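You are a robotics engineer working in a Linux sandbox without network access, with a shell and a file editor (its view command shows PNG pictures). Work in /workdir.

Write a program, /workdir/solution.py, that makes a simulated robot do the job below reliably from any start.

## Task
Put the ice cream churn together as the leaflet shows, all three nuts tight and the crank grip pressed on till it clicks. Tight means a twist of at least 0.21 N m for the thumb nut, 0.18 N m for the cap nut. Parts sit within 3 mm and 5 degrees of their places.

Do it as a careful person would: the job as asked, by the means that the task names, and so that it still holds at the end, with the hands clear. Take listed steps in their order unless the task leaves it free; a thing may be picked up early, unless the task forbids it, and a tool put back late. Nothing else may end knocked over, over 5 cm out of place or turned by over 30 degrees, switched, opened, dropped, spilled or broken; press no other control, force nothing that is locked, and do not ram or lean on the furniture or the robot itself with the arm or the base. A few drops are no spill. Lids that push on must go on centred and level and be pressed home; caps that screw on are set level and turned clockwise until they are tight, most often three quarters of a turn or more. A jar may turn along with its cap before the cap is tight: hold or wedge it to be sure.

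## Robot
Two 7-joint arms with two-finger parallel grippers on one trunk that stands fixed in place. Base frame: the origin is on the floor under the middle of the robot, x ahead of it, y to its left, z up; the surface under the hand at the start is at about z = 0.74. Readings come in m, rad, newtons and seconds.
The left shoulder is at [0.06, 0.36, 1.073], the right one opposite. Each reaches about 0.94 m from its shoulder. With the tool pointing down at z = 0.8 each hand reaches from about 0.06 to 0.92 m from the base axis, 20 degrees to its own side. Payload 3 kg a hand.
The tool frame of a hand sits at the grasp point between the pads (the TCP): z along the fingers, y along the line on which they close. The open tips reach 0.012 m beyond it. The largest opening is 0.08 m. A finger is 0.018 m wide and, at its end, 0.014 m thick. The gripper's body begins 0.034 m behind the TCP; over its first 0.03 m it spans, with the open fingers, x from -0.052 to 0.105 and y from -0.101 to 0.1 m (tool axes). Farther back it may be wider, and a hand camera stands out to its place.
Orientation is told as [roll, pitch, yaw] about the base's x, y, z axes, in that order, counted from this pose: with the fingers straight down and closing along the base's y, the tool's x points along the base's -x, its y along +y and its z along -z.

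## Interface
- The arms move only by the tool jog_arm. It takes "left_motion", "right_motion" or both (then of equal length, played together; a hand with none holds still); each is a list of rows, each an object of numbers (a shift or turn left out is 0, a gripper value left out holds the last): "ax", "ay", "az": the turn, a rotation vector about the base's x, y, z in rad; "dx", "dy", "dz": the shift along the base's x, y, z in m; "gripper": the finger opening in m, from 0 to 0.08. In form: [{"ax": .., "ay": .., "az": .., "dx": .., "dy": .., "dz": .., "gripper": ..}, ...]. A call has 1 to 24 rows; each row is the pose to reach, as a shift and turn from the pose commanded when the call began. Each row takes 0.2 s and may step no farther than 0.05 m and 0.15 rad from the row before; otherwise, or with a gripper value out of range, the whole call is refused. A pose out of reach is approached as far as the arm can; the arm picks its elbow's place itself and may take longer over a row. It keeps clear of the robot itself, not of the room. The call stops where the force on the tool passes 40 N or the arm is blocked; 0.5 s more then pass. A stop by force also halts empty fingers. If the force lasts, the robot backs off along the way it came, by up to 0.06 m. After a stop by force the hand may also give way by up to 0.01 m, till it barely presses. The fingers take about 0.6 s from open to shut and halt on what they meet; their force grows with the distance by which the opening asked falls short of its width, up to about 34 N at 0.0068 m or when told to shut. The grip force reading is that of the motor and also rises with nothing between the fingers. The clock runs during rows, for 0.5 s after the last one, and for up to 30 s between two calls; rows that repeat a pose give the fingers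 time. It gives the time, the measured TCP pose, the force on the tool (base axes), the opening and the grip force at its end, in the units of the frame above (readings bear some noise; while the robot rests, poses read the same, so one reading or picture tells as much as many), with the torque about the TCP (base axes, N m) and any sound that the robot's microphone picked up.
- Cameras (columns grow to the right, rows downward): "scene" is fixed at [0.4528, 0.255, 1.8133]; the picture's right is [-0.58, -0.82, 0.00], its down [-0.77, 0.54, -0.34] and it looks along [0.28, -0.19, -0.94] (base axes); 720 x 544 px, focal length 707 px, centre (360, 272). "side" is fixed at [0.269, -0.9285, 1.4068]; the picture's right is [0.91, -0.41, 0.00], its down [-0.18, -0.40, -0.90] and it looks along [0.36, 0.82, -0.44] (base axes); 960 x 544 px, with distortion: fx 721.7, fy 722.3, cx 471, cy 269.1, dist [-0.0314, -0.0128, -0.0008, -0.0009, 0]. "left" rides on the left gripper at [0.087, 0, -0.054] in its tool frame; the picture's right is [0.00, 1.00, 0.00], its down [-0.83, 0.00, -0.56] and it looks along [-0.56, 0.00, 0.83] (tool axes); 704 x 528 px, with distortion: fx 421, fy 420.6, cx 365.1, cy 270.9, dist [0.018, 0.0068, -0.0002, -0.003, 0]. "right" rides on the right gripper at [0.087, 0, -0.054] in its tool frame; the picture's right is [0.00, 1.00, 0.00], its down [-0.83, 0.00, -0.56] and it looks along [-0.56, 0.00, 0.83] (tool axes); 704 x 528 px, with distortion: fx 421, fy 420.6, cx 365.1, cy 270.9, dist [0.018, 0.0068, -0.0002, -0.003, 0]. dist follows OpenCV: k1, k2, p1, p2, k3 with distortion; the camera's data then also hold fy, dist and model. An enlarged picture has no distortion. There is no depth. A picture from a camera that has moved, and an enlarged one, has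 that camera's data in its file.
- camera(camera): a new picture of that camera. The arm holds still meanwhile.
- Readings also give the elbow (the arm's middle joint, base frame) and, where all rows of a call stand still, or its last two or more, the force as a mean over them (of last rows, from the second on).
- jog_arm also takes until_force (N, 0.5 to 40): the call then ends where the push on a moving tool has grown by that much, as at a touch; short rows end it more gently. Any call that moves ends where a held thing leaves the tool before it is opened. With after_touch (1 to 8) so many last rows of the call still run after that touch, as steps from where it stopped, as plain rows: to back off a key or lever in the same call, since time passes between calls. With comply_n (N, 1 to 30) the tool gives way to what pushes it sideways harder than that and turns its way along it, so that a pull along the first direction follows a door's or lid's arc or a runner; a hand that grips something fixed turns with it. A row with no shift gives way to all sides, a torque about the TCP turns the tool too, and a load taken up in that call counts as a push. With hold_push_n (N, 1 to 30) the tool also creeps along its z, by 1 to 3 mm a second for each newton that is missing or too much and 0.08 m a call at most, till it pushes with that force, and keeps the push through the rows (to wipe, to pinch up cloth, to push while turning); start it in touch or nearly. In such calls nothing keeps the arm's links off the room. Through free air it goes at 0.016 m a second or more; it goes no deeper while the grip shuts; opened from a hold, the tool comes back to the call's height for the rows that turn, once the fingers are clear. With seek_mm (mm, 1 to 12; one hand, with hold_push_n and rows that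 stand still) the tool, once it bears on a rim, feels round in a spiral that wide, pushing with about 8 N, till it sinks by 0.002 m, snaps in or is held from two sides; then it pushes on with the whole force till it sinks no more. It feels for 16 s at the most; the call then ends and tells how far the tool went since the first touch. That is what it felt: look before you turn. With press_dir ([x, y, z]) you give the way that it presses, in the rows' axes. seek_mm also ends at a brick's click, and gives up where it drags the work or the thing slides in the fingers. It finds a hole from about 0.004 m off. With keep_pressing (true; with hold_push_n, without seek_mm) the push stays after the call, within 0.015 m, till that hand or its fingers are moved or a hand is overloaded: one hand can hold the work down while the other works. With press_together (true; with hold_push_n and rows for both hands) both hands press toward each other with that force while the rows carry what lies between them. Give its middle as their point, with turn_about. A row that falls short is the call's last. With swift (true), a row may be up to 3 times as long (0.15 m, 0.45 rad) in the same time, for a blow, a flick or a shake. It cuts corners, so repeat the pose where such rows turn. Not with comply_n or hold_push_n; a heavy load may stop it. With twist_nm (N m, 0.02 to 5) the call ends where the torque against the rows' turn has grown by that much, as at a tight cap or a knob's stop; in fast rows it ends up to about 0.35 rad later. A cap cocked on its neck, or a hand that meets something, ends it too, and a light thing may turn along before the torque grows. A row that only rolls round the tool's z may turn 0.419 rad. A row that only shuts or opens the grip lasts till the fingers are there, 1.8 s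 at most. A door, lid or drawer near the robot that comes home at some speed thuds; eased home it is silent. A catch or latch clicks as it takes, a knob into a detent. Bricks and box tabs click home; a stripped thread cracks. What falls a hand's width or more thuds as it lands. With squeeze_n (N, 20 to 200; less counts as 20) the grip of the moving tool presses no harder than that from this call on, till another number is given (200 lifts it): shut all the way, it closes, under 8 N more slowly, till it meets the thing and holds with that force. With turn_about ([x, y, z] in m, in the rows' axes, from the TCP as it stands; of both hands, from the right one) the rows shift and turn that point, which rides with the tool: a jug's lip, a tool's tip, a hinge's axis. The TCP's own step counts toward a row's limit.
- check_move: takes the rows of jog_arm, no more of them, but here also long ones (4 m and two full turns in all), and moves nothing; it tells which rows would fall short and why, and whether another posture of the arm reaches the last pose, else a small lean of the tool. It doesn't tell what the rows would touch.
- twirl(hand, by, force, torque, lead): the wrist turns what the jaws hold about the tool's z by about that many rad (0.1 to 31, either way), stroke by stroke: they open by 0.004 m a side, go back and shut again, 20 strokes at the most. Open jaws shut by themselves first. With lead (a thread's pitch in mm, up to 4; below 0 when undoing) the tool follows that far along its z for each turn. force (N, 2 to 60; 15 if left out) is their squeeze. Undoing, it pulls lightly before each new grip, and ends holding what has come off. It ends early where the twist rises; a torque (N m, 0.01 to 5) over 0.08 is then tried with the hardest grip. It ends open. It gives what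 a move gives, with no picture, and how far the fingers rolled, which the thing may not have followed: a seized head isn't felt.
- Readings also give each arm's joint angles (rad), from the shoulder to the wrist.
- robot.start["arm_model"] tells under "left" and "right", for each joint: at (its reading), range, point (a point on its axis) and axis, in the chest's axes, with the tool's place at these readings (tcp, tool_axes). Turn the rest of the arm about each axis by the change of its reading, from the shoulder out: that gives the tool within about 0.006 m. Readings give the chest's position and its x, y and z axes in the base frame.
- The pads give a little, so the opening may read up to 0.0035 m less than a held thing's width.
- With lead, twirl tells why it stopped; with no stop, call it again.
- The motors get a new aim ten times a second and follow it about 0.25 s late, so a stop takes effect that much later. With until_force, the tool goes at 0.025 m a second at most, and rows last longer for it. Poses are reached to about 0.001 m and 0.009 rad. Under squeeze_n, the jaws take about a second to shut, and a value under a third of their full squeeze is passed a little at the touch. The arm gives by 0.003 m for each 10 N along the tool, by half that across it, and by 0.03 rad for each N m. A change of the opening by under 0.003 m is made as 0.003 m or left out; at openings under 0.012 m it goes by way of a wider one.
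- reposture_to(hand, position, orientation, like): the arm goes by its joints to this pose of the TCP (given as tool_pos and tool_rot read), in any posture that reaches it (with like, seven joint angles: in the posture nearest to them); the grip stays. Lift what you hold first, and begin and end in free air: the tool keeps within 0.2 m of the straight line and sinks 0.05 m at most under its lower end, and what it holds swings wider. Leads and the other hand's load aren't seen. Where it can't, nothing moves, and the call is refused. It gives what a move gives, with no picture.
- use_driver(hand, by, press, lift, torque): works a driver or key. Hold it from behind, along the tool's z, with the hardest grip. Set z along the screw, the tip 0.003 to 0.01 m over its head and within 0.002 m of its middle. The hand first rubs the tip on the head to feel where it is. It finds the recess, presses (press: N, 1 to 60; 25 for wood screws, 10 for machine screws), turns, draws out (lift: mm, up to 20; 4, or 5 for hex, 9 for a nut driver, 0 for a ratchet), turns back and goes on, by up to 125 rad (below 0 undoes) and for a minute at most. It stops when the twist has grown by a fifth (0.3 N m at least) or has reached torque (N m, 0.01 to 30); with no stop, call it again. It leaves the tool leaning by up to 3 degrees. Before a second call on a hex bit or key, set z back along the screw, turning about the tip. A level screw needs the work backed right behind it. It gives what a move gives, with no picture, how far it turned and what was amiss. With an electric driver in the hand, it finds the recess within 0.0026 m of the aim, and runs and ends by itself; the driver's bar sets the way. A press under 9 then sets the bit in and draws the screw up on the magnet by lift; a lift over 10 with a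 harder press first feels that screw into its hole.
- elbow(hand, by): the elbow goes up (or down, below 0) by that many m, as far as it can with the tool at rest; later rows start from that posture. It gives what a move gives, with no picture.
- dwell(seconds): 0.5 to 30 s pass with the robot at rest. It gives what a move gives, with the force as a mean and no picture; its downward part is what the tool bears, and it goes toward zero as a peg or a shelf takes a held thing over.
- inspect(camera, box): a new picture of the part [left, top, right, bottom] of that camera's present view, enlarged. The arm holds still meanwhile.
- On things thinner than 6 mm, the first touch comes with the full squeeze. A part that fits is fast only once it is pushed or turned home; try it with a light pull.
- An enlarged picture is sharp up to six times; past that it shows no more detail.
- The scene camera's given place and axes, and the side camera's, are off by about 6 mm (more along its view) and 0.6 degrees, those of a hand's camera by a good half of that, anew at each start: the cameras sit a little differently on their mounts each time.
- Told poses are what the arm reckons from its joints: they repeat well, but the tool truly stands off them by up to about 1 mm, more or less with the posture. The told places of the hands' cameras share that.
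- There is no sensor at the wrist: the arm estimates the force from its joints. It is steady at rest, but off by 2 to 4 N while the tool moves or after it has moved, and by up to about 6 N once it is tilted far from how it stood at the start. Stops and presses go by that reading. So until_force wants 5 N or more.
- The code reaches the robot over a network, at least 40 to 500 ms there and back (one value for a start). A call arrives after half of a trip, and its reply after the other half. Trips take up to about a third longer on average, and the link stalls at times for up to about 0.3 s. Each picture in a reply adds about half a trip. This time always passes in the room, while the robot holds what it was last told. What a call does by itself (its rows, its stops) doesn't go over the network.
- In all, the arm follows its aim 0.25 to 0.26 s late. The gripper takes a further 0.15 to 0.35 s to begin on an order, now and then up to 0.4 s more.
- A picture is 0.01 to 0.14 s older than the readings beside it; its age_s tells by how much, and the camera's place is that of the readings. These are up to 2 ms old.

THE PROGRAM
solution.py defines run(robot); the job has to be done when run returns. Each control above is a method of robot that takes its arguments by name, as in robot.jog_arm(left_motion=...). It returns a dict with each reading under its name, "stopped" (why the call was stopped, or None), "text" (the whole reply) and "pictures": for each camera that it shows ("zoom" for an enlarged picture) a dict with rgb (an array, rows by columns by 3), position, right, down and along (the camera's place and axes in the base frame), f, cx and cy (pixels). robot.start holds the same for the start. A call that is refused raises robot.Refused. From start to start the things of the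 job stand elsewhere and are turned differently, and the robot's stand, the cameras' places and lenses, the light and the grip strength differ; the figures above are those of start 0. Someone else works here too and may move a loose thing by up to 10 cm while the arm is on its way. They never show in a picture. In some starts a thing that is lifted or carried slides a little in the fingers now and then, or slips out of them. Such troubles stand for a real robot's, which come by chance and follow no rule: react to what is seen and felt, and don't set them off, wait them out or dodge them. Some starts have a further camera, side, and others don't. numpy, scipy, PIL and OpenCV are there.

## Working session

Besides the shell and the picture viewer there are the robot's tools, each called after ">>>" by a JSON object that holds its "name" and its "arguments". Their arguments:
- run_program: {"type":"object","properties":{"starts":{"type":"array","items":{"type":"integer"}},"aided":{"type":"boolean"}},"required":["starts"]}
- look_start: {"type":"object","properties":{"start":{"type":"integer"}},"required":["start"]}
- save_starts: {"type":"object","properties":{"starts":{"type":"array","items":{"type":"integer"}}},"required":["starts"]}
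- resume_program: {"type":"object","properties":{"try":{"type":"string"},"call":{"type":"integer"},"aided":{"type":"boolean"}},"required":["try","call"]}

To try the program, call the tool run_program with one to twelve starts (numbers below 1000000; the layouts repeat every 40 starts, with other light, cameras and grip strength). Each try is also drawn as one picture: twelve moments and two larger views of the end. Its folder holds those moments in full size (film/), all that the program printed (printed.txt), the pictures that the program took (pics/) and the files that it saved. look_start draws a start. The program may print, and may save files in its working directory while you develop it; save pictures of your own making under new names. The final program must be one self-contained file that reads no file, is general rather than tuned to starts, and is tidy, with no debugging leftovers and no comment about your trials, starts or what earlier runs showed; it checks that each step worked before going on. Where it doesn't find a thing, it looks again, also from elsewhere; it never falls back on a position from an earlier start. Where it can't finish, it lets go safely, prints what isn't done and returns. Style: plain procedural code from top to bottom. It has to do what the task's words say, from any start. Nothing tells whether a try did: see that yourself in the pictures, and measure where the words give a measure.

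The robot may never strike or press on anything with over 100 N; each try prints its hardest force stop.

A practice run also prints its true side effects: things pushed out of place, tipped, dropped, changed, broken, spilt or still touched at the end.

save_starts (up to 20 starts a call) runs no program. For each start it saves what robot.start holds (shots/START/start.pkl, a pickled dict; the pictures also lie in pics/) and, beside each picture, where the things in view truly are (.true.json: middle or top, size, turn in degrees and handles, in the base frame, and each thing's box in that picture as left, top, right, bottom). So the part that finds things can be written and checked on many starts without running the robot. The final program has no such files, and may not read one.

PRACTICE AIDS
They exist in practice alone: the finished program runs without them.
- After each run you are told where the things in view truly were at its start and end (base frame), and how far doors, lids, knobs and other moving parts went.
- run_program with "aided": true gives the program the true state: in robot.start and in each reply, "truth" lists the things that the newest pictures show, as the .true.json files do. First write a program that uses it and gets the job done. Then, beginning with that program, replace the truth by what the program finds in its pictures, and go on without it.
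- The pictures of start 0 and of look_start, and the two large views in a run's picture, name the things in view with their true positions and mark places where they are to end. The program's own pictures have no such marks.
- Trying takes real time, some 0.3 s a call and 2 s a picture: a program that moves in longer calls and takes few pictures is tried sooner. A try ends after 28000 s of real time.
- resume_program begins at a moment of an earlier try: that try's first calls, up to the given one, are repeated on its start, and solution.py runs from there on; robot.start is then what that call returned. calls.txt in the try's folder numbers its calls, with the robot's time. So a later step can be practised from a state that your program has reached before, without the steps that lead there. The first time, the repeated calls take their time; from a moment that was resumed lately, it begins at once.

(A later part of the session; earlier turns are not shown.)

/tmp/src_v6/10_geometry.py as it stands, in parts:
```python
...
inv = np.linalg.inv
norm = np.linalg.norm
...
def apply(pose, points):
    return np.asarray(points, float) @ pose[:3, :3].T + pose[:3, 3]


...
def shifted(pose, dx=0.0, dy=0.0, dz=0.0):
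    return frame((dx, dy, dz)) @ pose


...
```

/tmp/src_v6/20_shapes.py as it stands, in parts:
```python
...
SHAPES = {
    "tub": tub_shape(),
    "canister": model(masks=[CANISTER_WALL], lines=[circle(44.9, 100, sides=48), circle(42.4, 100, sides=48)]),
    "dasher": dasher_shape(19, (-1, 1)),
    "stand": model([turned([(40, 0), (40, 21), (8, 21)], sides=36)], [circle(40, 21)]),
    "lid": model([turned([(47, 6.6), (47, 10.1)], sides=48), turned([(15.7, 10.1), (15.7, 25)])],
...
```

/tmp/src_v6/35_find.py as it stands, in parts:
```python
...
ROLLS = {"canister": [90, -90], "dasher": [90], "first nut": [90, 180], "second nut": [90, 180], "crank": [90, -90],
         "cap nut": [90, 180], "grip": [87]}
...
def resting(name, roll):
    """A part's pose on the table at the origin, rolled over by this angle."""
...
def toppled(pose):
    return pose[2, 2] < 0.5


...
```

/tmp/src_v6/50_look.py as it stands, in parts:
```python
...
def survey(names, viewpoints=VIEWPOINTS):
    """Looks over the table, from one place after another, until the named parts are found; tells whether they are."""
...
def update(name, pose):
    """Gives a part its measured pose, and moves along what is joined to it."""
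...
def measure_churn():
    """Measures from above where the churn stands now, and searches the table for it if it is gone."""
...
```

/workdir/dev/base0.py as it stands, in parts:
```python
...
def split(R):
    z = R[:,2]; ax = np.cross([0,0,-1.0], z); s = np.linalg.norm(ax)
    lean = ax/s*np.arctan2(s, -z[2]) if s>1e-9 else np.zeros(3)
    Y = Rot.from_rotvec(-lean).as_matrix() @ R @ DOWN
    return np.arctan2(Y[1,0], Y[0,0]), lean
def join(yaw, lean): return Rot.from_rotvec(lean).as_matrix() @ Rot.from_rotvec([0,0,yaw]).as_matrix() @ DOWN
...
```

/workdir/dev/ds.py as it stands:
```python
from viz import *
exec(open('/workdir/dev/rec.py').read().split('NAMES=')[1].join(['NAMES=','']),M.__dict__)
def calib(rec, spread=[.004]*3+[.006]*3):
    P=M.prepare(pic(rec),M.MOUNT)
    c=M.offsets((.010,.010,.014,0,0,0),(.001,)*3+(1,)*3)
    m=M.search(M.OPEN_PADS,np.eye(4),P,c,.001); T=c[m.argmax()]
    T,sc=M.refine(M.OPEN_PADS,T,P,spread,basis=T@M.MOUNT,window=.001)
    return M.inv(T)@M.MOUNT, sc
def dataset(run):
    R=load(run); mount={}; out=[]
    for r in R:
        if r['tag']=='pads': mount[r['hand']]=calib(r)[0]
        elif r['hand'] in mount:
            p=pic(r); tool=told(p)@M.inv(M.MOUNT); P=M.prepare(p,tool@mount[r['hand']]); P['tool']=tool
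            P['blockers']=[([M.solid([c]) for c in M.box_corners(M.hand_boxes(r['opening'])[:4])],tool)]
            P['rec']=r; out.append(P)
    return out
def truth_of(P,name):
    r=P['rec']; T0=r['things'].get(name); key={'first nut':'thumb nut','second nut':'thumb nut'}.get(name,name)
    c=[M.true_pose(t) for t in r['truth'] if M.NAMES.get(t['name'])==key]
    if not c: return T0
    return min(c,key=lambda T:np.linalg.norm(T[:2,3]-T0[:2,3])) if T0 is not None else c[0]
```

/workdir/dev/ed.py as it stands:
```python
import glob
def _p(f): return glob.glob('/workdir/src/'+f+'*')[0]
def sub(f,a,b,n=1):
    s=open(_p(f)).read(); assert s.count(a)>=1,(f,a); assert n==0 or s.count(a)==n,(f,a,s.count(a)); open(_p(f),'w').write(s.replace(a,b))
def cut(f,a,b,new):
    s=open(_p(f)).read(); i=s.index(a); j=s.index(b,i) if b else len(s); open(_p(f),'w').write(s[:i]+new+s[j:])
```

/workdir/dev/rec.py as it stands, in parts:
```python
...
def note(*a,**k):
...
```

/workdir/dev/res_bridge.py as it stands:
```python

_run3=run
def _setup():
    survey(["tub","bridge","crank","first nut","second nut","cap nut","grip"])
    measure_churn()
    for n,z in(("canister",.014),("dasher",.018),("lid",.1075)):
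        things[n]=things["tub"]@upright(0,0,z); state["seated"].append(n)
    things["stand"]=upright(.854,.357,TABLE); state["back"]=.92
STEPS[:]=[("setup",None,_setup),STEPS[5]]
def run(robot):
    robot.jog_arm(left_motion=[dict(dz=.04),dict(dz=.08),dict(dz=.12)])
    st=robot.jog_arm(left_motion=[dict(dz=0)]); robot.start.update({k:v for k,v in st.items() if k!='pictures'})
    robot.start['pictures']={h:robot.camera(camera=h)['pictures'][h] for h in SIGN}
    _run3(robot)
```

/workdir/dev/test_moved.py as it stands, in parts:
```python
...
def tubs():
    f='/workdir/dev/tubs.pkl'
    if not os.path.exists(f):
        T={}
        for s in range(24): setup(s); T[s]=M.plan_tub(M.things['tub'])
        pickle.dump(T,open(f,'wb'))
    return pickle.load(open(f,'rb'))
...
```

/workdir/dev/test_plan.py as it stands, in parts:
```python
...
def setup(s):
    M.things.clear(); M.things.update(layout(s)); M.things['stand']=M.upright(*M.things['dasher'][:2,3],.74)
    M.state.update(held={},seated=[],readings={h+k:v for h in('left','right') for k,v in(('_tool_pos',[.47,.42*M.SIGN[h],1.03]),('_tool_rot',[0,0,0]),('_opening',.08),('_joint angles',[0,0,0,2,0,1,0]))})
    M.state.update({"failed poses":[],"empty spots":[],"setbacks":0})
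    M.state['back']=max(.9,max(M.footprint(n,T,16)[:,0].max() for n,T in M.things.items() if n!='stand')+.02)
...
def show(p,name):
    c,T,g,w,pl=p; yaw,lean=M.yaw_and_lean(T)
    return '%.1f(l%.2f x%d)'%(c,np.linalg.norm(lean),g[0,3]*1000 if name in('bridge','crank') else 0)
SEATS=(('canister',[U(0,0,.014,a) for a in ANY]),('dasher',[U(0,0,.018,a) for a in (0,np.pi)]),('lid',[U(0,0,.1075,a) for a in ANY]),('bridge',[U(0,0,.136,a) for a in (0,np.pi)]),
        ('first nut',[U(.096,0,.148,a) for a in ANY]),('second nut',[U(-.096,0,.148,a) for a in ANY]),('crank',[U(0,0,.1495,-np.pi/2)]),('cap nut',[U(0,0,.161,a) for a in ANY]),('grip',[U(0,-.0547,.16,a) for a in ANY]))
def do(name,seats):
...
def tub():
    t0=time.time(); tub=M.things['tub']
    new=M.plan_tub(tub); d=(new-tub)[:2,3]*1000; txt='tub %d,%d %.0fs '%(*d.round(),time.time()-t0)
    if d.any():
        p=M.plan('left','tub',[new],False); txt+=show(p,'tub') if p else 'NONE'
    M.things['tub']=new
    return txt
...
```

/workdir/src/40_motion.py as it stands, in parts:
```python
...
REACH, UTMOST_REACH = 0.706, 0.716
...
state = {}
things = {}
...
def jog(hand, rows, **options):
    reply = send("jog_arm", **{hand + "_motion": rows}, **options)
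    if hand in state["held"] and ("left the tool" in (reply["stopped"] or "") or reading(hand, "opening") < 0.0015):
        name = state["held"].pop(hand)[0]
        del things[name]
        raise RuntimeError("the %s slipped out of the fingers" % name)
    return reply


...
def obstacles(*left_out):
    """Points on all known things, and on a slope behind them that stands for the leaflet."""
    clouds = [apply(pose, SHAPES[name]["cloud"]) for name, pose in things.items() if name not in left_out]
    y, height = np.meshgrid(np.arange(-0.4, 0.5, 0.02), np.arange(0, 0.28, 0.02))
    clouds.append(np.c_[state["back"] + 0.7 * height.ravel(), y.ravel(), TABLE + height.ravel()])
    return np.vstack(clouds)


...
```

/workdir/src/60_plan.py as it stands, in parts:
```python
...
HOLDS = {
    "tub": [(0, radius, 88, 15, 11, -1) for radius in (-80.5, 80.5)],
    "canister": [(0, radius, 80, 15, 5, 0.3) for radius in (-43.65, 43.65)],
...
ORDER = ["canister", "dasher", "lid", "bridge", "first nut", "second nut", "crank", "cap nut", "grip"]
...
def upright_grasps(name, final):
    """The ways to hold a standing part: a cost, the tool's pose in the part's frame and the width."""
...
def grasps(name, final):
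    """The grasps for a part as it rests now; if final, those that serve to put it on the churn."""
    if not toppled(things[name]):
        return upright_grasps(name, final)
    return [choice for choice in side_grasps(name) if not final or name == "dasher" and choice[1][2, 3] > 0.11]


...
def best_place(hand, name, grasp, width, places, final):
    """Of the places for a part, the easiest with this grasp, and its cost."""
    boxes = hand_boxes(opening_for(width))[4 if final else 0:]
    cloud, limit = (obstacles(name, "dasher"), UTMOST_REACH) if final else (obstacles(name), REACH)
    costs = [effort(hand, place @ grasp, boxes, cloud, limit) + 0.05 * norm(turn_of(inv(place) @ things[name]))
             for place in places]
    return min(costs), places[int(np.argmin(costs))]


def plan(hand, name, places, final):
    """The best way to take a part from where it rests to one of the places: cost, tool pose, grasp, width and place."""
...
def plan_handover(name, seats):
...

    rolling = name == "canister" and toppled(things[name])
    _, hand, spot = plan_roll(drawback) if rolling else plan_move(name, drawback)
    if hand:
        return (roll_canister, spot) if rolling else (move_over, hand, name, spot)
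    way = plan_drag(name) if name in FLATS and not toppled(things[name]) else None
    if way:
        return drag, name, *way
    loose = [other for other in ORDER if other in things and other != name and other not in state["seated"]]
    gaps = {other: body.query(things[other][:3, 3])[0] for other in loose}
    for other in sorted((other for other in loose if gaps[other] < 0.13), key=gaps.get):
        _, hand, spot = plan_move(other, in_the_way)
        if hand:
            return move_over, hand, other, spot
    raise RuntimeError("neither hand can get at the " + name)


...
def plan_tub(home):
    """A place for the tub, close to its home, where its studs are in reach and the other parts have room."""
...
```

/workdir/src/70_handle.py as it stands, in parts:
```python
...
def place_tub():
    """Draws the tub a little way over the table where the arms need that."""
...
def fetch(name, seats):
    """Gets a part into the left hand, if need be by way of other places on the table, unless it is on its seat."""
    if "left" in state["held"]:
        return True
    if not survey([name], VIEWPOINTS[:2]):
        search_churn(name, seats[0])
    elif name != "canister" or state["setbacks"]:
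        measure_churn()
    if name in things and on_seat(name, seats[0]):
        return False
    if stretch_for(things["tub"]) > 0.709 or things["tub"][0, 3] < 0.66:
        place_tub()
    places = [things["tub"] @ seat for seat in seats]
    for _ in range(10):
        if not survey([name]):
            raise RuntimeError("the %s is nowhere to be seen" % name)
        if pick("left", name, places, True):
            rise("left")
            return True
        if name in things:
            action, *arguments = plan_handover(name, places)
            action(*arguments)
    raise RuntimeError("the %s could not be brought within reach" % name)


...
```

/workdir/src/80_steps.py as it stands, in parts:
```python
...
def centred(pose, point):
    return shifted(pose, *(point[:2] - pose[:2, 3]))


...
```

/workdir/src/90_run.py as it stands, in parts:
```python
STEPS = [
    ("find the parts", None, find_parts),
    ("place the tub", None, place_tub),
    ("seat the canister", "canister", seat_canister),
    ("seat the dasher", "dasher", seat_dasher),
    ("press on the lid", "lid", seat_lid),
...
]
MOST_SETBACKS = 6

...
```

View /workdir/runs/058_start120/film/11_1275s.png

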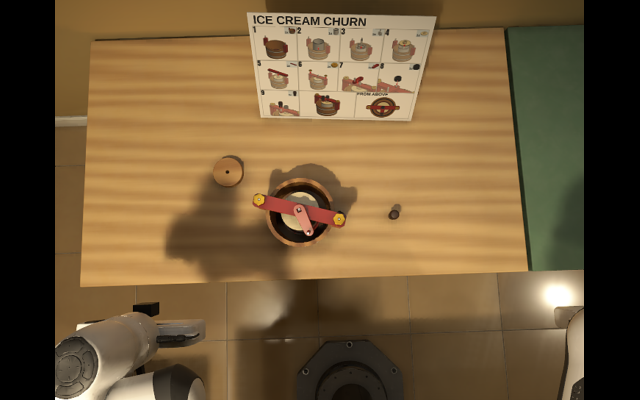

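```bash
cd /workdir; grep -v '^ *$' runs/058_start120/printed.txt | tail -22 | cut -c1-200; cat dev/test_mc.py; echo ------; cat dev/test_moved.py; echo -----; cat dev/t_new.py; nproc
```

```text
455 t1212   near grip 0.92 [694.3 -93.0 740.0 y0.0 t0.0]  ERR(-0.7 -0.0 -0.0)
458 t1218 close cap nut 0.87 [607.1 -170.5 740.0 y12.4 t0.0] off=(-0.8 1.1 -0.0) all=0.87 0.87 0.61 0.44  ERR(0.1 -0.5 0.0) -0.6
464 t1229 pick cap nut 0.0262 [607.1 -170.5 740.0 y12.4 t0.0] hand=left cost=-0.35 lean=0.0000 x=0.0000  ERR(0.1 -0.5 0.0) -0.6
  [stop] 466 stopped in row 15 (left hand): the held thing left the tool; the commanded pose is now the measured one
  [text] 466 heard: thud
Setback while trying to tighten the cap nut: the cap nut slipped out of the fingers
  EVENT the cap nut slipped out of the fingers left [676.9 60.6 949.6 y105.4 t0.2] right [470.2 -419.9 1030.7 y180.0 t0.1] tub [704.2 151.5 740.0 y-106.6 t0.0]
466 t1234 == tighten the cap nut 
  EVENT truth cap nut [0.699, 0.051, 0.75] yaw 85.0 tilt 0 [0.74, 0.761]
471 t1240 close tub 0.60 [704.2 151.4 740.0 y-105.7 t0.0] off=(0.1 -0.1 0.0) all=0.60  ERR(0.2 -0.6 0.0) 0.3
471 t1240   near grip 0.92 [694.3 -93.0 740.0 y0.0 t0.0]  ERR(-0.7 -0.0 -0.0)
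473 t1243 crank crank 0.80 [704.9 150.3 889.8 y-157.7 t13.0]  ERR(4.0 -1.9 11.8) -0.7
473 t1243 turn -0.53 
475 t1246 find cap nut 0.0000 None all=0.00 0.00 0.00 
478 t1253 find cap nut 0.70 [700.2 49.0 740.0 y-3.1 t0.0] all=0.70 0.42 0.39  ERR(1.2 -2.0 -0.0) 1.9
482 t1261 close cap nut 0.81 [699.3 51.4 740.0 y-5.7 t0.0] off=(-0.8 2.4 0.0) all=0.81 0.81 0.48 0.68 0.35  ERR(0.3 0.4 0.0) -0.7
485 t1268 close tub 0.60 [704.4 151.8 740.0 y-106.7 t0.0] off=(0.1 0.3 -0.0) all=0.60  ERR(0.4 -0.2 0.0) -0.7
485 t1268   near grip 0.92 [694.4 -92.8 740.0 y0.0 t0.0]  ERR(-0.6 0.2 -0.0)
485 t1268 plan move cap nut inf None None 
Setback while trying to tighten the cap nut: neither hand can get at the cap nut
Not done: tighten the cap nut; press on the grip; set the crank square
END 7 seated
"""dev/test_mc.py part count seed: planner on a part toppled at random"""
from test_plan import *
name=sys.argv[1]; rng=np.random.default_rng(int(sys.argv[3])); okn=0
for k in range(int(sys.argv[2])):
    s=int(rng.integers(24)); setup(s); M.state['setbacks']=1
    for n,seats in SEATS:
        if n==name: break
        M.things[n]=M.things['tub']@seats[0]; M.state['seated'].append(n)
    home=M.things[name][:2,3] if name in('canister','dasher') or rng.random()<.55 else np.array([.68,-.1])
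    ground=M.cKDTree(M.obstacles(name)[:,:2])
    while True:
        roll=np.radians(rng.choice(M.ROLLS[name] if 'nut' not in name or name=='cap nut' else [180,180,180,90]))
        T=U(*(home+rng.normal(0,.045 if name in('canister','dasher') else .035,2)),0,rng.uniform(0,6.28))@M.resting(name,roll)
        pts=M.apply(T,M.SHAPES[name]['cloud'])[:,:2]
        if ground.query(pts)[0].min()>.003 and pts[:,0].mean()>.55: break
    M.things[name]=T; t0=time.time(); txt=do(name,seats); okn+='NONE' not in txt
    print(s,'%d,%d y%d r%d'%(*M.middle_of(name,T)[:2]*1000,np.degrees(M.yaw_of(T)),np.degrees(roll)),'%.0fs'%(time.time()-t0),txt.replace(' x0',''),flush=True)
print(name,okn,'of',k+1)
------
"""dev/test_moved.py part count seed: planner on a part that someone has moved by 5-10 cm"""
from test_plan import *
import pickle,os
def tubs():
    f='/workdir/dev/tubs.pkl'
    if not os.path.exists(f):
        T={}
        for s in range(24): setup(s); T[s]=M.plan_tub(M.things['tub'])
        pickle.dump(T,open(f,'wb'))
    return pickle.load(open(f,'rb'))
def case(name,rng,TUBS):
    s=int(rng.integers(24)); setup(s); M.things['tub']=TUBS[s]; M.state['setbacks']=1
    for n,seats in SEATS:
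        if n==name: break
        M.things[n]=M.things['tub']@seats[0]; M.state['seated'].append(n)
    home=M.things[name]; ground=M.cKDTree(M.obstacles(name,*(['stand'] if name=='dasher' else []))[:,:2])
    for _ in range(200):
        a=rng.uniform(0,6.28); d=rng.uniform(.05,.1)*np.array([np.cos(a),np.sin(a)])
        pts=M.apply(home,M.SHAPES[name]['cloud'])[:,:2]
        if ground.query(pts+d)[0].min()>.008 and (pts+d)[:,0].min()>.53 and (pts+d)[:,0].max()<.96 and min(ground.query(pts+d*k)[0].min() for k in(.25,.5,.75))>.002: break
    M.things[name]=M.shifted(home,*d)
    if name=='dasher': M.things['stand']=M.shifted(M.things['stand'],*d)
    return s,seats
if __name__=='__main__':
  TUBS=tubs()
  for name in sys.argv[1].split(','):
    rng=np.random.default_rng(int(sys.argv[3])); okn=0
    for k in range(int(sys.argv[2])):
        s,seats=case(name,rng,TUBS); T=M.things[name]
        t0=time.time(); txt=do(name,seats); okn+='NONE' not in txt
        if 'NONE' in txt or len(sys.argv)>4: print(k,s,'%d,%d y%d'%(*T[:2,3]*1000,np.degrees(M.yaw_of(T))),'tub %d,%d'%tuple(M.things['tub'][:2,3]*1000),'%.0fs'%(time.time()-t0),txt.replace(' x0',''),flush=True)
    print(name,okn,'of',k+1,flush=True)
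-----
from test_plan import *
import re
def parse(txt):
    T=[]
    for n,c,y in re.findall(r'(?:: |; )([a-z ]+) middle \[([^\]]*)\], turned (\S+)',txt):
        c=list(map(float,c.split(','))); T.append(dict(name=n,centre=c,yaw=float(y),foot_top_z=[.744 if n=='dasher' else .74,0]))
    return M.true_things(T)
A31="x: churn tub middle [0.752, 0.153, 0.821], turned -105.0 degrees; churn canister middle [0.612, 0.362, 0.79], turned -95.0 degrees; dasher middle [0.754, 0.351, 0.82], turned -87.0 degrees; canister lid middle [0.75, 0.482, 0.753], turned -65.0 degrees; churn bridge middle [0.803, -0.049, 0.746], turned -3.0 degrees; churn crank middle [0.923, -0.131, 0.758], turned -69.0 degrees; thumb nut middle [0.644, -0.052, 0.747], turned -75.0 degrees; thumb nut middle [0.694, -0.226, 0.747], turned -84.0 degrees; cap nut middle [0.765, -0.115, 0.75], turned -109.0 degrees; crank grip middle [0.64, -0.145, 0.763], turned -57.0 degrees"
A34="x: churn tub middle [0.702, 0.145, 0.821], turned -83.0 degrees; churn canister middle [0.61, 0.366, 0.79], turned -78.0 degrees; dasher middle [0.745, 0.359, 0.82], turned -95.0 degrees; canister lid middle [0.821, 0.488, 0.753], turned -84.0 degrees; churn bridge middle [0.798, 0.016, 0.746], turned -6.0 degrees; churn crank middle [0.865, -0.164, 0.758], turned -98.0 degrees; thumb nut middle [0.657, -0.102, 0.747], turned -56.0 degrees; thumb nut middle [0.637, -0.185, 0.747], turned -119.0 degrees; cap nut middle [0.645, -0.045, 0.75], turned -53.0 degrees; crank grip middle [0.756, -0.171, 0.763], turned -65.0 degrees"
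for A in (A31,A34):
    setup(0); M.things.clear(); M.things.update(parse(A)); M.things['stand']=M.upright(*M.things['dasher'][:2,3],.74)
    M.state['back']=max(.9,max(M.footprint(n,T,16)[:,0].max() for n,T in M.things.items() if n!='stand')+.02)
    for name,seats in SEATS:
        t0=time.time(); print('%s %.0fs'%(do(name,seats),time.time()-t0),end=' | ',flush=True)
    print()
2
```

```bash
cd /workdir; cat src/20_shapes.py; cat dev/test_plan.py | head -70
```

```text
# ---------------------------------------------------------------- shapes of the parts (given in mm)
# A part's frame has its origin under its middle, z up and x along its length.


def loop(corners, z):
    corners = np.vstack([corners, corners[:1]])
    return np.c_[corners, np.full(len(corners), z)] / 1000


def circle(radius, z, x=0.0, sides=36, lobes=0.0):
    angles = np.arange(sides) * 2 * np.pi / sides
    radii = radius + lobes * np.cos(6 * angles)
    return loop(np.c_[x + radii * np.cos(angles), radii * np.sin(angles)], z)


def oblong(half_x, half_y, z, x=0.0, cut=0.01):
    half = np.array([(half_x, cut - half_y), (half_x, half_y - cut), (half_x - cut, half_y), (cut - half_x, half_y)])
    return loop(np.vstack([half, -half]) + (x, 0), z)


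def turned(profile, x=0.0, sides=24):
    return [circle(radius, z, x, sides) for radius, z in profile]


def spaced(lines, count):
    """So many points, evenly spread along the lines, with their tangents."""
    starts = np.vstack([line[:-1] for line in lines])
    spans = np.vstack([np.diff(line, axis=0) for line in lines])
    lengths = norm(spans, axis=1) + 1e-9
    ends = np.cumsum(lengths)
    along = (np.arange(count) + 0.5) * ends[-1] / count
    index = np.searchsorted(ends, along)
    tangents = spans[index] / lengths[index, None]
    return starts[index] + spans[index] - tangents * (ends[index] - along)[:, None], tangents


def solid(rings):
    corners = np.vstack(rings)
    return corners, np.unique(ConvexHull(corners).equations.round(7), axis=0)


def model(bodies=(), lines=(), masks=()):
    """bodies are convex stacks of rings that show their outline, masks only hide, lines are further edges."""
    rings = []
    for body in (*bodies, *masks):
        for low, high in zip(body, body[1:]):
            count = int(abs(high[0, 2] - low[0, 2]) / 0.008) + 2
            rings += [low + (high - low) * share for share in np.linspace(0, 1, count)]
    length = sum(norm(np.diff(ring, axis=0), axis=1).sum() for ring in rings)
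    return dict(solids=[solid(body) for body in bodies], masks=[solid(body) for body in masks],
                lines=list(lines), cloud=spaced(rings, int(length / 0.004) + 1)[0] if rings else None)


STUD_X = 0.096
PIN_X = 0.0547


def crank_plate(z):
    head, end = circle(13.8, z, 0, 12)[3:10], circle(10.9, z, 54.5, 12)[[9, 10, 11, 0, 1, 2, 3]]
    return np.vstack([head, end, head[:1]])


def tub_shape():
    bodies = [turned([(78, 0), (86, 96.8)], sides=48)]
    for x in (-96, 96):
        bodies += [[oblong(12, 12, z, x, 1) for z in (59, 136)], turned([(3, 136), (3, 160), (2, 162)], x, 12)]
    return model(bodies, [circle(86, 96.8, sides=48), circle(76, 96.8, sides=48)])


def dasher_shape(foot, sides=()):
    bodies = [turned([(7, foot), (7, 132)]), [oblong(4.3, 4.3, z) for z in (132, 141)],
              turned([(3, 141), (3, 151), (2, 153)], sides=12)]
    for side in sides:
        bodies.append([oblong(4.2, 2.5, z, side * 33.8) for z in (20, 81)])
        bodies += [[oblong(12, 2.5, z + up, side * 18.5) for up in (0, 8.5)] for z in (20, 46.2, 72.5)]
    return model(bodies, [circle(7, 132), oblong(4.3, 4.3, 141)], [turned([(5, 0), (5, foot)], sides=12)])


THUMB_NUT = model(masks=[[circle(12.5, z, lobes=0.95) for z in (4.3, 15)], turned([(8, 0), (8, 4.3)])],
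                  lines=[circle(13.1, 14.7, lobes=0.95), circle(13.1, 4.3, lobes=0.95), circle(3.35, 15, lobes=0.25),
                         circle(8, 0), circle(3.35, 0, lobes=0.25)])
CAP_NUT = [circle(8.5, 0), circle(12.8, 0.6, lobes=0.95), circle(12.8, 17.2, lobes=0.95),
           circle(8, 20.2), circle(3, 21)]
CRANK_PLATE = [crank_plate(0), crank_plate(11.5)]
CRANK_PIN = turned([(4, 11.5), (4, 34.6), (2.9, 37)], 54.7, 12)
CANISTER_WALL = turned([(44.9, 0), (44.9, 100)], sides=48)
BRIDGE_HOLES = model(lines=[circle(8.2, 12), circle(3.75, 12, -96), circle(3.75, 12, 96)])
SHAPES = {
    "tub": tub_shape(),
    "canister": model(masks=[CANISTER_WALL], lines=[circle(44.9, 100, sides=48), circle(42.4, 100, sides=48)]),
    "dasher": dasher_shape(19, (-1, 1)),
    "stand": model([turned([(40, 0), (40, 21), (8, 21)], sides=36)], [circle(40, 21)]),
    "lid": model([turned([(47, 6.6), (47, 10.1)], sides=48), turned([(15.7, 10.1), (15.7, 25)])],
                 [circle(15.7, 25), circle(7.6, 25)]),
    "bridge": model([[oblong(112, 16, z, cut=6) for z in (0.5, 12)]],
                    [oblong(112, 16, 12, cut=6)] + BRIDGE_HOLES["lines"]),
    "first nut": THUMB_NUT,
    "second nut": THUMB_NUT,
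    "crank": model([CRANK_PLATE, CRANK_PIN], [crank_plate(11.5), oblong(4.75, 4.75, 11.5), oblong(4.75, 4.75, 0)]),
    "cap nut": model([CAP_NUT], CAP_NUT[1:3] + [circle(3.3, 0)]),
    "grip": model([turned([(10.4, 0), (10.4, 16)]),
                   turned([(9.8, 8), (12.9, 30.5), (12, 41.6), (9.6, 44.5), (6.5, 46)])]),
}
FULL_CANISTER = model([CANISTER_WALL], SHAPES["canister"]["lines"] + CANISTER_WALL[:1])
COLLAR = dict(THUMB_NUT, lines=[circle(8, 0)])
# The details that tell which way round a toppled part lies.
TELLTALES = {"canister": model(masks=[CANISTER_WALL], lines=[circle(42.4, 100, sides=48)]), "first nut": COLLAR,
             "second nut": COLLAR, "crank": model([CRANK_PIN], masks=[CRANK_PLATE]),
             "cap nut": model(masks=[CAP_NUT], lines=[circle(3.3, 0)])}
SHAFT = dasher_shape(110)
STUD = model([turned([(3, 148), (3, 160), (2, 162)], sides=12)], [circle(2, 162)])

PAD_EDGES = np.array([[(5.9, 40, 11.7), (5.9, 50.3, 11.7)], [(8.5, 40, -5), (8.5, 49.3, -5)],
                      [(-8.5, 40, -5), (-8.5, 48, -5)], [(-8.5, 40, -5), (-8.5, 40, 1)],
                      [(8.5, 49.3, -5), (8.5, 49.3, 9)], [(8.5, 48, -5), (-8.5, 48, -5)],
                      [(8.5, 54, -5), (8.5, 54, 9)]]) / 1000
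OPEN_PADS = model(lines=[edge * (1, side, 1) for edge in PAD_EDGES for side in (-1, 1)])


def hand_boxes(opening):
    """Lower and upper corners, in the tool's frame, of the fingers (first four), body, camera and wrist."""
    inner = 500 * opening
    finger = np.array([[(-9, inner, -5), (9, inner + 14, 12)], [(-11, inner + 8, -34), (11, inner + 27, -5)]])
    rest = np.array([[(-23, -102, -100), (23, 102, -34)], [(-30, -65, -100), (30, 65, -50)],
                     [(-53, -28, -100), (-30, 28, -45)], [(23, -17, -90), (94, 17, -34)],
                     [(94, -17, -90), (108, 17, -46)], [(-37, -100, -155), (37, 100, -100)],
                     [(-48, -48, -260), (48, 48, -100)]])
    return np.sort(np.vstack([finger, finger * (1, -1, 1), rest]), axis=1) / 1000


def box_corners(boxes):
    return np.array([[(box[i, 0], box[j, 1], box[k, 2]) for i, j, k in np.ndindex(2, 2, 2)] for box in boxes])


import sys,time,json,glob; sys.path.insert(0,'/workdir/dev')
from ds import *
M.note=lambda *a,**k:None
def layout(s):
    T={}
    for f in glob.glob(f'/workdir/shots/{s}/pics/*.true.json'):
        for t in json.load(open(f))['things']: T[(t['name'],tuple(t['centre']))]=t
    return M.true_things(list(T.values()))
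def setup(s):
    M.things.clear(); M.things.update(layout(s)); M.things['stand']=M.upright(*M.things['dasher'][:2,3],.74)
    M.state.update(held={},seated=[],readings={h+k:v for h in('left','right') for k,v in(('_tool_pos',[.47,.42*M.SIGN[h],1.03]),('_tool_rot',[0,0,0]),('_opening',.08),('_joint angles',[0,0,0,2,0,1,0]))})
    M.state.update({"failed poses":[],"empty spots":[],"setbacks":0})
    M.state['back']=max(.9,max(M.footprint(n,T,16)[:,0].max() for n,T in M.things.items() if n!='stand')+.02)
ANY=np.radians(np.arange(0,360,15)); U=M.upright
def show(p,name):
    c,T,g,w,pl=p; yaw,lean=M.yaw_and_lean(T)
    return '%.1f(l%.2f x%d)'%(c,np.linalg.norm(lean),g[0,3]*1000 if name in('bridge','crank') else 0)
SEATS=(('canister',[U(0,0,.014,a) for a in ANY]),('dasher',[U(0,0,.018,a) for a in (0,np.pi)]),('lid',[U(0,0,.1075,a) for a in ANY]),('bridge',[U(0,0,.136,a) for a in (0,np.pi)]),
        ('first nut',[U(.096,0,.148,a) for a in ANY]),('second nut',[U(-.096,0,.148,a) for a in ANY]),('crank',[U(0,0,.1495,-np.pi/2)]),('cap nut',[U(0,0,.161,a) for a in ANY]),('grip',[U(0,-.0547,.16,a) for a in ANY]))
def do(name,seats):
    pl=[M.things['tub']@a for a in seats]; p=M.plan('left',name,pl,True); txt=name[:6]+' '
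    for k in range(6):
        if p is not None: break
        try:
            act,*arg=M.plan_handover(name,pl)
            if act is M.drag:
                txt+='DRAG%s(l%.2f s%.3f)%s '%(arg[1][0].upper(),np.linalg.norm(M.yaw_and_lean(arg[2])[1]),M.stretch(arg[1],arg[2]),(arg[3][:2]*1000).round()); M.things[name]=M.shifted(M.things[name],*arg[3]); p=M.plan('left',name,pl,True); continue
            h,n,spot=arg if act is M.move_over else ('left',name,arg[0]); q=M.plan(h,n,[spot],False) if not (n=='canister' and M.toppled(spot)) else None; txt+=h[0].upper()+(n[:4] if n!=name else '')+(show(q,n) if q else 'ROLL' if n=='canister' and M.toppled(spot) else 'NOPLAN')+'>%d,%d r%d '%(*spot[:2,3]*1000,np.degrees(M.roll_of(spot)))
            roll=min(np.radians([0]+M.ROLLS.get(n,[])),key=lambda r:abs(M.wrap(r-M.roll_of(spot))))
            rest=U(0,0,0,M.yaw_of(spot))@M.resting(n,roll); M.things[n]=M.shifted(rest,*(M.middle_of(n,spot)-M.middle_of(n,rest))[:2]); p=M.plan('left',name,pl,True)
        except RuntimeError as e: txt+='FAIL '; break
    txt+=(show(p,name) if p else 'NONE'); M.things[name]=p[4] if p else pl[0]; M.state['seated'].append(name)
    return txt
def tub():
    t0=time.time(); tub=M.things['tub']
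    new=M.plan_tub(tub); d=(new-tub)[:2,3]*1000; txt='tub %d,%d %.0fs '%(*d.round(),time.time()-t0)
    if d.any():
        p=M.plan('left','tub',[new],False); txt+=show(p,'tub') if p else 'NONE'
    M.things['tub']=new
    return txt
if __name__=='__main__':
  for s in map(int,sys.argv[1:]):
    setup(s); t0=time.time(); out=[tub()]
    for name,seats in SEATS: out.append(do(name,seats))
    print(s,'%.0fs'%(time.time()-t0),' | '.join(out).replace('(l0.00 x0)','').replace(' x0','').replace(' r0',''),flush=True)
```

```bash
cd /workdir/dev; cp -r ../src /tmp/src_v7; python3 - <<'EOF'
from ed import *
sub('60','''    if not toppled(things[name]):
        return upright_grasps(name, final)
''','''    if name == "tub" and "bridge" in state["seated"]:
        return [(cost, inv(things["tub"]) @ things["bridge"] @ grasp, width)
                for cost, grasp, width in upright_grasps("bridge", True) if abs(grasp[0, 3]) > 0.025]
    if not toppled(things[name]):
        return upright_grasps(name, final)
''')
sub('60','''    cloud, limit = (obstacles(name, "dasher"), UTMOST_REACH) if final else (obstacles(name), REACH)
''','''    cloud = obstacles(name, *["dasher"] * final, *state["seated"] * (name == "tub"))
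    limit = UTMOST_REACH if final else REACH
''')
sub('60','''    loose = [other for other in ORDER if other in things and other != name''','''    if norm(plan_tub(things["tub"]) - things["tub"]) > 0.008:
        return (place_tub,)
    loose = [other for other in ORDER if other in things and other != name''')
sub('70','''    places = [things["tub"] @ seat for seat in seats]
    for _ in range(10):
        if not survey([name]):
            raise RuntimeError("the %s is nowhere to be seen" % name)
''','''    for _ in range(10):
        if not survey([name]):
            raise RuntimeError("the %s is nowhere to be seen" % name)
        places = [things["tub"] @ seat for seat in seats]
''')
sub('40','''        del things[name]
''','''        if name != "tub":
            del things[name]
''')
sub('90','MOST_SETBACKS = 6','MOST_SETBACKS = 10')
s=open('test_plan.py').read()
s=s.replace("""            if act is M.drag:""","""            if act is M.place_tub:
                new=M.plan_tub(M.things['tub']); q=M.plan('left','tub',[new],False); txt+='TUB%s%s '%(((new-M.things['tub'])[:2,3]*1000).round(),show(q,'bridge') if q else 'NOHOLD')
                if not q: break
                M.update('tub',new); pl=[M.things['tub']@a for a in seats]; p=M.plan('left',name,pl,True); continue
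            if act is M.drag:""")
open('test_plan.py','w').write(s)
open('test_near.py','w').write('''"""dev/test_near.py parts count seed: planner on a part that lies close to the tub"""
from test_moved import *
TUBS=tubs()
for name in sys.argv[1].split(','):
  rng=np.random.default_rng(int(sys.argv[3])); okn=0
  for k in range(int(sys.argv[2])):
    s=int(rng.integers(24)); setup(s); M.things['tub']=TUBS[s]; M.state['setbacks']=1
    for n,seats in SEATS:
        if n==name: break
        M.things[n]=M.things['tub']@seats[0]; M.state['seated'].append(n)
    room=M.cKDTree(M.obstacles(name)); tub=M.things['tub']; way=(M.things[name]-tub)[:2,3] if name in M.ORDER[:3] else np.array([-.5,-1])
    while True:
        roll=np.radians(rng.choice([0,0]+(M.ROLLS.get(name,[]) if name!='first nut' and name!='second nut' else [180])) if name not in('grip','dasher') else rng.choice(M.ROLLS[name]))
        a=np.arctan2(way[1],way[0])+rng.normal(0,.6); r=rng.uniform(.09,.17)
        T=U(*(tub[:2,3]+r*np.array([np.cos(a),np.sin(a)])),0,rng.uniform(0,6.28))@M.resting(name,roll)
        pts=M.apply(T,M.SHAPES[name]['cloud'])
        if room.query(pts)[0].min()>.003 and np.linalg.norm(pts[:,:2]-tub[:2,3],axis=1).min()>.08 and np.linalg.norm(pts[:,:2]-tub[:2,3],axis=1).min()<.115 and pts[:,0].min()>.53: break
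    M.things[name]=T; t0=time.time(); txt=do(name,seats); okn+='NONE' not in txt
    print(s,'tub %d,%d'%tuple(tub[:2,3]*1000),'a%d r%d roll%d'%(np.degrees(a),r*1000,np.degrees(roll)),'%.0fs'%(time.time()-t0),txt.replace(' x0',''),flush=True)
  print(name,okn,'of',k+1)
''')
EOF
cd /workdir; dev/mk; (timeout 550 python3 dev/test_near.py "cap nut,first nut,lid" 8 1 > /tmp/a.txt 2>&1 &) ; timeout 550 python3 dev/test_near.py "grip,crank,bridge" 6 2 > /tmp/b.txt 2>&1; sleep 5; cat /tmp/a.txt /tmp/b.txt
```

```text
1992 solution.py
11 tub 775,153 a-88 r101 roll90 13s cap nu TUB[10. 40.]2.2(l0.00 x-40) R2.2(l0.45)>738,19 r11 0.5(l0.00)
5 tub 777,154 a-115 r122 roll0 4s cap nu R2.2(l0.45)>700,0 r0 0.3(l0.00)
10 tub 765,136 a-116 r112 roll90 25s cap nu TUB[20. 20.]2.6(l0.00 x-40) R0.9(l0.43)>645,-8 r89 L1.2(l0.45)>638,0 r11 -0.3(l0.00)
6 tub 715,146 a-131 r102 roll180 41s cap nu TUB[20. 20.]2.5(l0.00 x-40) R1.2(l0.90)>630,56 r101 R0.7(l0.43)>627,-46 r89 L1.2(l0.45)>618,-39 r11 0.1(l0.00)
10 tub 765,136 a-140 r110 roll180 30s cap nu L2.3(l0.90)>650,57 r101 R1.3(l0.91)>627,-27 r89 L1.2(l0.45)>618,-19 r11 -0.3(l0.00)
20 tub 698,144 a-91 r105 roll180 51s cap nu TUB[10. 40.]2.3(l0.00 x-40) L1.3(l0.42)>675,31 r101 R0.6(l0.35)>627,-26 r89 L1.2(l0.45)>618,-19 r11 0.1(l0.00)
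4 tub 787,222 a-154 r112 roll0 12s cap nu TUB[10. 10.]2.9(l0.00 x-39) R2.0(l0.45)>660,140 r0 0.2(l0.00)
17 tub 751,143 a-109 r106 roll0 19s cap nu TUB[30. 30.]2.7(l0.00 x-40) R1.0(l0.45)>700,20 r0 0.3(l0.00)
cap nut 8 of 8
11 tub 775,153 a-88 r101 roll0 20s first  TUB[ 0. 60.]1.9(l0.00 x-30) R1.6(l0.45)>740,20 r0 0.3(l0.00)
5 tub 777,154 a-115 r122 roll0 4s first  R2.2(l0.45)>700,0 r0 0.9(l0.00)
10 tub 765,136 a-116 r112 roll0 18s first  TUB[20. 30.]2.2(l0.00 x-30) R1.1(l0.45)>680,40 r0 0.7(l0.00)
20 tub 698,144 a-89 r111 roll87 31s grip TUB[20. 30.]2.7(l0.15 x-30) R1.0(l0.45)>722,-17 r87 R0.9(l0.88)>720,-19 r0 0.3(l0.00)
6 tub 715,146 a-143 r123 roll87 15s grip R1.8(l0.45)>662,-20 r87 R0.9(l0.88)>660,-19 r0 1.4(l0.00)
22 tub 737,182 a-137 r121 roll87 15s grip L2.0(l0.91)>624,122 r87 L0.8(l0.88)>620,120 r0 R1.3(l0.45)>600,100 r0 0.3(l0.00)
23 tub 784,142 a-87 r130 roll87 11s grip TUB[ 0. 20.]2.2(l0.15 x-30) R2.1(l0.48)>760,0 r0 R0.9(l0.30)>720,-19 r0 0.3(l0.00)
21 tub 765,164 a-122 r137 roll87 8s grip R0.9(l0.88)>700,60 r0 R2.0(l0.45)>700,20 r0 0.4(l0.00)
18 tub 757,139 a-142 r129 roll87 8s grip R2.0(l0.88)>680,40 r0 R1.8(l0.45)>680,0 r0 0.5(l0.00)
grip 6 of 6
20 tub 698,144 a-134 r155 roll0 0s crank 1.2(l0.00)
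8 tub 766,131 a-77 r105 roll90 36s crank TUB[-50. 120.]2.0(l0.00 x-29) R1.9(l0.83 x20)>646,37 r89 R1.7(l0.45 x54)>640,40 r0 R0.3(l0.00)>640,40 r0 0.4(l0.00)
13 tub 763,183 a-143 r123 roll90 15s crank R0.9(l0.45 x27)>678,79 r89 L1.7(l0.45 x54)>680,80 r0 R2.2(l0.15 x54)>660,20 r0 0.4(l0.00)
10 tub 765,136 a-109 r122 roll0 8s crank R2.0(l0.15 x54)>660,-39 r0 0.4(l0.00)
18 tub 757,139 a-155 r125 roll90 13s crank R2.3(l0.45 x54)>640,100 r0 R2.6(l0.30 x54)>580,20 r0 0.3(l0.00)
10 tub 765,136 a-142 r129 roll90 10s crank L2.2(l0.45 x54)>680,40 r0 R3.1(l0.45 x54)>600,40 r0 0.3(l0.00)
crank 6 of 6
20 tub 698,144 a-77 r105 roll0 24s bridge DRAGR(l0.30 s0.592)[-42. -17.] 2.4(l0.15 x-60)
14 tub 779,177 a-97 r144 roll0 19s bridge DRAGR(l0.45 s0.674)[-92. -38.] 0.1(l0.00)
15 tub 730,186 a-87 r130 roll0 18s bridge DRAGR(l0.30 s0.706)[-27. -65.] 1.3(l0.00 x30)
4 tub 787,222 a-151 r163 roll0 1s bridge 0.4(l0.00 x10)
18 tub 757,139 a-112 r144 roll0 6s bridge R3.2(l0.15 x60)>680,-39 r0 1.0(l0.00 x40)
14 tub 779,177 a-77 r146 roll0 12s bridge TUB[-50.  50.]NOHOLD NONE
bridge 5 of 6
```

```bash
cd /workdir/dev; python3 - <<'EOF'
from ed import *
sub('60','''for radius in (-80.5, 80.5)],''','''for radius in (-80.5, 80.5)] + [(x, 0, 136, 180, 24, -1) for x in (-96, 96)],''')
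EOF
cd /workdir; dev/mk; cat > dev/t_hold.py <<'EOF'
from test_moved import *
TUBS=tubs()
for nseat in (0,1,2,3,4,6,7,8):
  out=[]
  for s in range(0,24,2):
    setup(s); M.things['tub']=TUBS[s]
    for n,seats in SEATS[:nseat]:
        M.things[n]=M.things['tub']@seats[0]; M.state['seated'].append(n)
    for d in ((0,.04),(-.03,0),(0,-.04)):
        q=M.plan('left','tub',[M.shifted(M.things['tub'],*d)],False)
        out.append('-' if not q else 'L' if abs(q[3]-.024)<1e-4 else 'r' if q[3]<.02 else 'b')
    out.append(' ')
  print(nseat,''.join(out),flush=True)
EOF
timeout 570 python3 dev/t_hold.py
```

```text
1992 solution.py
0 rrr rrr rrr rrr rrr rrr rrr rrr rrr rrr rrr rrr 
1 LLL LLL LLL LLL LLL LLL LLL LLL LLL LLL LLL LLL 
2 LLL LLL LLL LLL LLL LLL LLL LLL LLL LLL LLL LLL 
3 LLL LLL LLL LLL LLL LLL LLL LLL LLL LLL LLL LLL 
4 bbb bbb bbb bbb bbb bbb bbb bbb bbb bbb bbb bbb 
6 bbb bbb bbb bbb bbb bbb bbb bbb bbb bbb bbb bbb 
7 bbb bbb bbb bbb bbb bbb bbb bbb bbb bbb bbb bbb 
8 bbb bbb bbb bbb bbb bbb bbb bbb bbb bbb bbb bbb 
```

```bash
cd /workdir; cat > dev/exp_tub.py <<'EOF'

_plan_tub = plan_tub
def _shift(dx, dy):
    def step():
        global plan_tub
        measure_churn()
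        goal = shifted(things["tub"], dx, dy)
        note("goal", "tub", goal)
        plan_tub = lambda home: things["tub"] if norm((goal - things["tub"])[:2, 3]) < .012 else centred(things["tub"], goal[:3, 3])
        place_tub()
        plan_tub = _plan_tub
        note("now", "tub", things["tub"], off=(things["tub"] - goal)[:3, 3])
    return step
STEPS[:] = [STEPS[0], ("lug y", None, _shift(0, .045)), ("lug x", None, _shift(-.03, 0)), STEPS[1], ("bridge y", None, _shift(0, -.04)), ("bridge x", None, _shift(.03, .02))]
MOST_SETBACKS = 3
EOF
dev/mk dev/res_bridge.py dev/exp_tub.py
```

```text
2021 solution.py
```

>>> {"name": "resume_program", "arguments": {"try": "052_start101", "call": 122, "aided": true}}

```text
start 101: the program ran to its end; ended at 403 s after 89 calls; force stops 0; side effects: none; picture: runs/059_start101/film.png
truly, at the start (base frame, m): churn tub middle [0.785, 0.145, 0.821], turned -78.0 degrees; churn canister middle [0.606, 0.312, 0.79], turned -82.0 degrees; dasher middle [0.854, 0.357, 0.82], turned -87.0 degrees; canister lid middle [0.707, 0.508, 0.753], turned -80.0 degrees; churn bridge middle [0.749, -0.029, 0.746], turned 10.0 degrees; churn crank middle [0.858, -0.126, 0.758], turned -128.0 degrees; thumb nut middle [0.592, -0.064, 0.747], turned -66.0 degrees; thumb nut middle [0.671, -0.105, 0.747], turned -104.0 degrees; cap nut middle [0.78, -0.13, 0.75], turned -69.0 degrees; crank grip middle [0.691, -0.189, 0.763], turned -74.0 degrees
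truly, at the end (base frame, m): churn tub middle [0.76, 0.197, 0.821], turned -83.0 degrees; churn canister middle [0.76, 0.196, 0.804], turned -165.0 degrees; dasher middle [0.76, 0.196, 0.834], turned -83.0 degrees; canister lid middle [0.76, 0.196, 0.859], turned -133.0 degrees; churn bridge middle [0.787, 0.023, 0.746], turned 11.0 degrees; churn crank middle [0.858, -0.126, 0.758], turned -128.0 degrees; thumb nut middle [0.592, -0.064, 0.747], turned -66.0 degrees; thumb nut middle [0.671, -0.105, 0.747], turned -104.0 degrees; cap nut middle [0.78, -0.13, 0.75], turned -69.0 degrees; crank grip middle [0.691, -0.189, 0.763], turned -74.0 degrees; jar lid middle [0.676, -0.705, 0.76], turned -90.0 degrees
s did not get hold of the tub
Not done: lug x; lay on the bridge; bridge y; bridge x
                                                                                                                                                                                                                                                                                                                                                                                                                                                                                                                                                                                                                                                                                                                                                                                                                                                                                                                                                                                                                                                                                                                                                                                                                                                
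END 3 seated
```

```bash
cd /workdir; grep -v '^ *$' $(ls -d runs/059*)/printed.txt | grep -v near | cut -c1-190
```

```text
0 t254 == setup 
2 t259 calibrate left 0.75 
4 t262 find tub 0.69 [764.3 153.5 740.0 y97.0 t0.0] all=0.69  ERR(2.3 -1.5 0.0) 1.0
4 t262 find bridge 0.62 [786.0 22.2 740.0 y10.4 t0.0] all=0.62  ERR(-1.0 -0.8 -0.0) -0.6
4 t262 find crank 0.75 [871.9 -107.2 740.0 y-128.3 t0.0] all=0.75  ERR(-2.1 -1.7 -0.0) -0.3
4 t262 find first nut 0.81 [592.0 -65.0 740.0 y24.1 t0.0] all=0.81  ERR(0.0 -1.0 -0.0) 0.1
4 t262 find second nut 0.78 [671.1 -106.4 740.0 y-15.3 t0.0] all=0.78  ERR(0.1 -1.4 -0.0) -1.3
4 t262 find cap nut 0.78 [779.7 -130.5 740.0 y20.8 t0.0] all=0.78  ERR(-0.3 -0.5 -0.0) -0.2
4 t262 find grip 0.93 [690.2 -190.9 740.0 y0.0 t0.0] all=0.93  ERR(-0.8 -1.9 -0.0)
7 t270 close tub 0.58 [762.1 155.2 740.0 y-84.3 t0.0] off=(-2.1 1.7 -0.0) all=0.58  ERR(0.1 0.2 0.0) -0.3
7 t270 == lug y 
10 t273 close tub 0.57 [762.5 155.8 740.0 y-84.5 t0.0] off=(0.4 0.6 0.0) all=0.57  ERR(0.5 0.8 0.0) -0.5
10 t273 goal tub [762.5 200.8 740.0 y-84.5 t0.0]  ERR(0.5 45.8 0.0) -0.5
13 t277 close tub 0.58 [762.3 154.7 740.0 y-84.0 t0.0] off=(-0.2 -1.1 -0.0) all=0.58  ERR(0.3 -0.3 0.0) -0.0
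16 t283 close tub 0.48 [760.8 155.4 740.0 y-84.0 t0.0] off=(-1.6 0.7 -0.0) all=0.48  ERR(-1.2 0.4 0.0) 0.0
22 t294 pick tub 0.0279 [760.8 155.4 740.0 y-84.0 t0.0] hand=left cost=2.05 lean=0.0000 x=-0.0960  ERR(-1.2 0.4 0.0) 0.0
28 t306 close tub 0.57 [761.8 196.8 740.0 y-84.6 t0.0] off=(0.6 -0.0 0.0) all=0.57  ERR(0.8 -0.2 0.0) -0.6
28 t306 now tub [761.8 196.8 740.0 y-84.6 t0.0] off=(-0.7 -4.0 -0.0)  ERR(0.8 -0.2 0.0) -0.6
28 t306 == lug x 
31 t309 close tub 0.57 [762.2 195.9 740.0 y-84.1 t0.0] off=(0.4 -0.9 0.0) all=0.57  ERR(1.2 -1.1 0.0) -0.1
31 t309 goal tub [732.2 195.9 740.0 y-84.1 t0.0]  ERR(-28.8 -1.1 0.0) -0.1
34 t312 close tub 0.55 [762.0 195.8 740.0 y-84.2 t0.0] off=(-0.2 -0.0 0.0) all=0.55  ERR(1.0 -1.2 0.0) -0.2
37 t318 close tub 0.44 [760.6 195.9 740.0 y-83.9 t0.0] off=(-1.3 0.1 -0.0) all=0.44  ERR(-0.4 -1.1 0.0) 0.1
43 t330 pick tub 0.0281 [760.6 195.9 740.0 y-83.9 t0.0] hand=left cost=3.83 lean=0.0000 x=-0.0960  ERR(-0.4 -1.1 0.0) 0.1
Setback while trying to lug x: the fingers did not get hold of the tub
45 t333 == lug x 
50 t341 close tub 0.57 [762.1 195.9 740.0 y-84.0 t0.0] off=(1.4 0.1 0.0) all=0.57  ERR(1.1 -1.1 0.0) 0.0
50 t341 goal tub [732.1 195.9 740.0 y-84.0 t0.0]  ERR(-28.9 -1.1 0.0) 0.0
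53 t344 close tub 0.56 [762.1 195.9 740.0 y-84.1 t0.0] off=(0.1 -0.0 0.0) all=0.56  ERR(1.1 -1.1 0.0) -0.1
56 t350 close tub 0.44 [760.7 193.5 740.0 y-83.6 t0.0] off=(-1.4 -2.4 0.0) all=0.44  ERR(-0.3 -3.5 0.0) 0.4
62 t362 pick tub 0.0281 [760.7 193.5 740.0 y-83.6 t0.0] hand=left cost=4.26 lean=0.30 x=-0.0960  ERR(-0.3 -3.5 0.0) 0.4
Setback while trying to lug x: the fingers did not get hold of the tub
64 t365 == lug x 
69 t373 close tub 0.57 [760.7 197.0 740.0 y-84.0 t0.0] off=(0.0 3.5 -0.0) all=0.57  ERR(0.7 0.0 0.0) -0.0
69 t373 goal tub [730.7 197.0 740.0 y-84.0 t0.0]  ERR(-29.3 0.0 0.0) -0.0
72 t376 close tub 0.57 [760.8 197.1 740.0 y-83.9 t0.0] off=(0.1 0.1 0.0) all=0.57  ERR(0.8 0.1 0.0) 0.1
75 t382 close tub 0.60 [759.5 196.1 740.0 y-83.6 t0.0] off=(-1.2 -1.0 0.0) all=0.60  ERR(-0.5 -0.9 0.0) 0.4
80 t392 pick tub 0.0281 [759.5 196.1 740.0 y-83.6 t0.0] hand=left cost=4.36 lean=0.30 x=-0.0960  ERR(-0.5 -0.9 0.0) 0.4
Setback while trying to lug x: the fingers did not get hold of the tub
Not done: lug x; lay on the bridge; bridge y; bridge x
END 3 seated
```

```bash
cd /workdir/dev; python3 - <<'EOF'
from ed import *
sub('60','(x, 0, 136, 180, 24, -1)','(x, 0, 136, 180, 28, -1)')
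EOF
cd ..; dev/mk dev/res_bridge.py dev/exp_tub.py
```

```text
2021 solution.py
```

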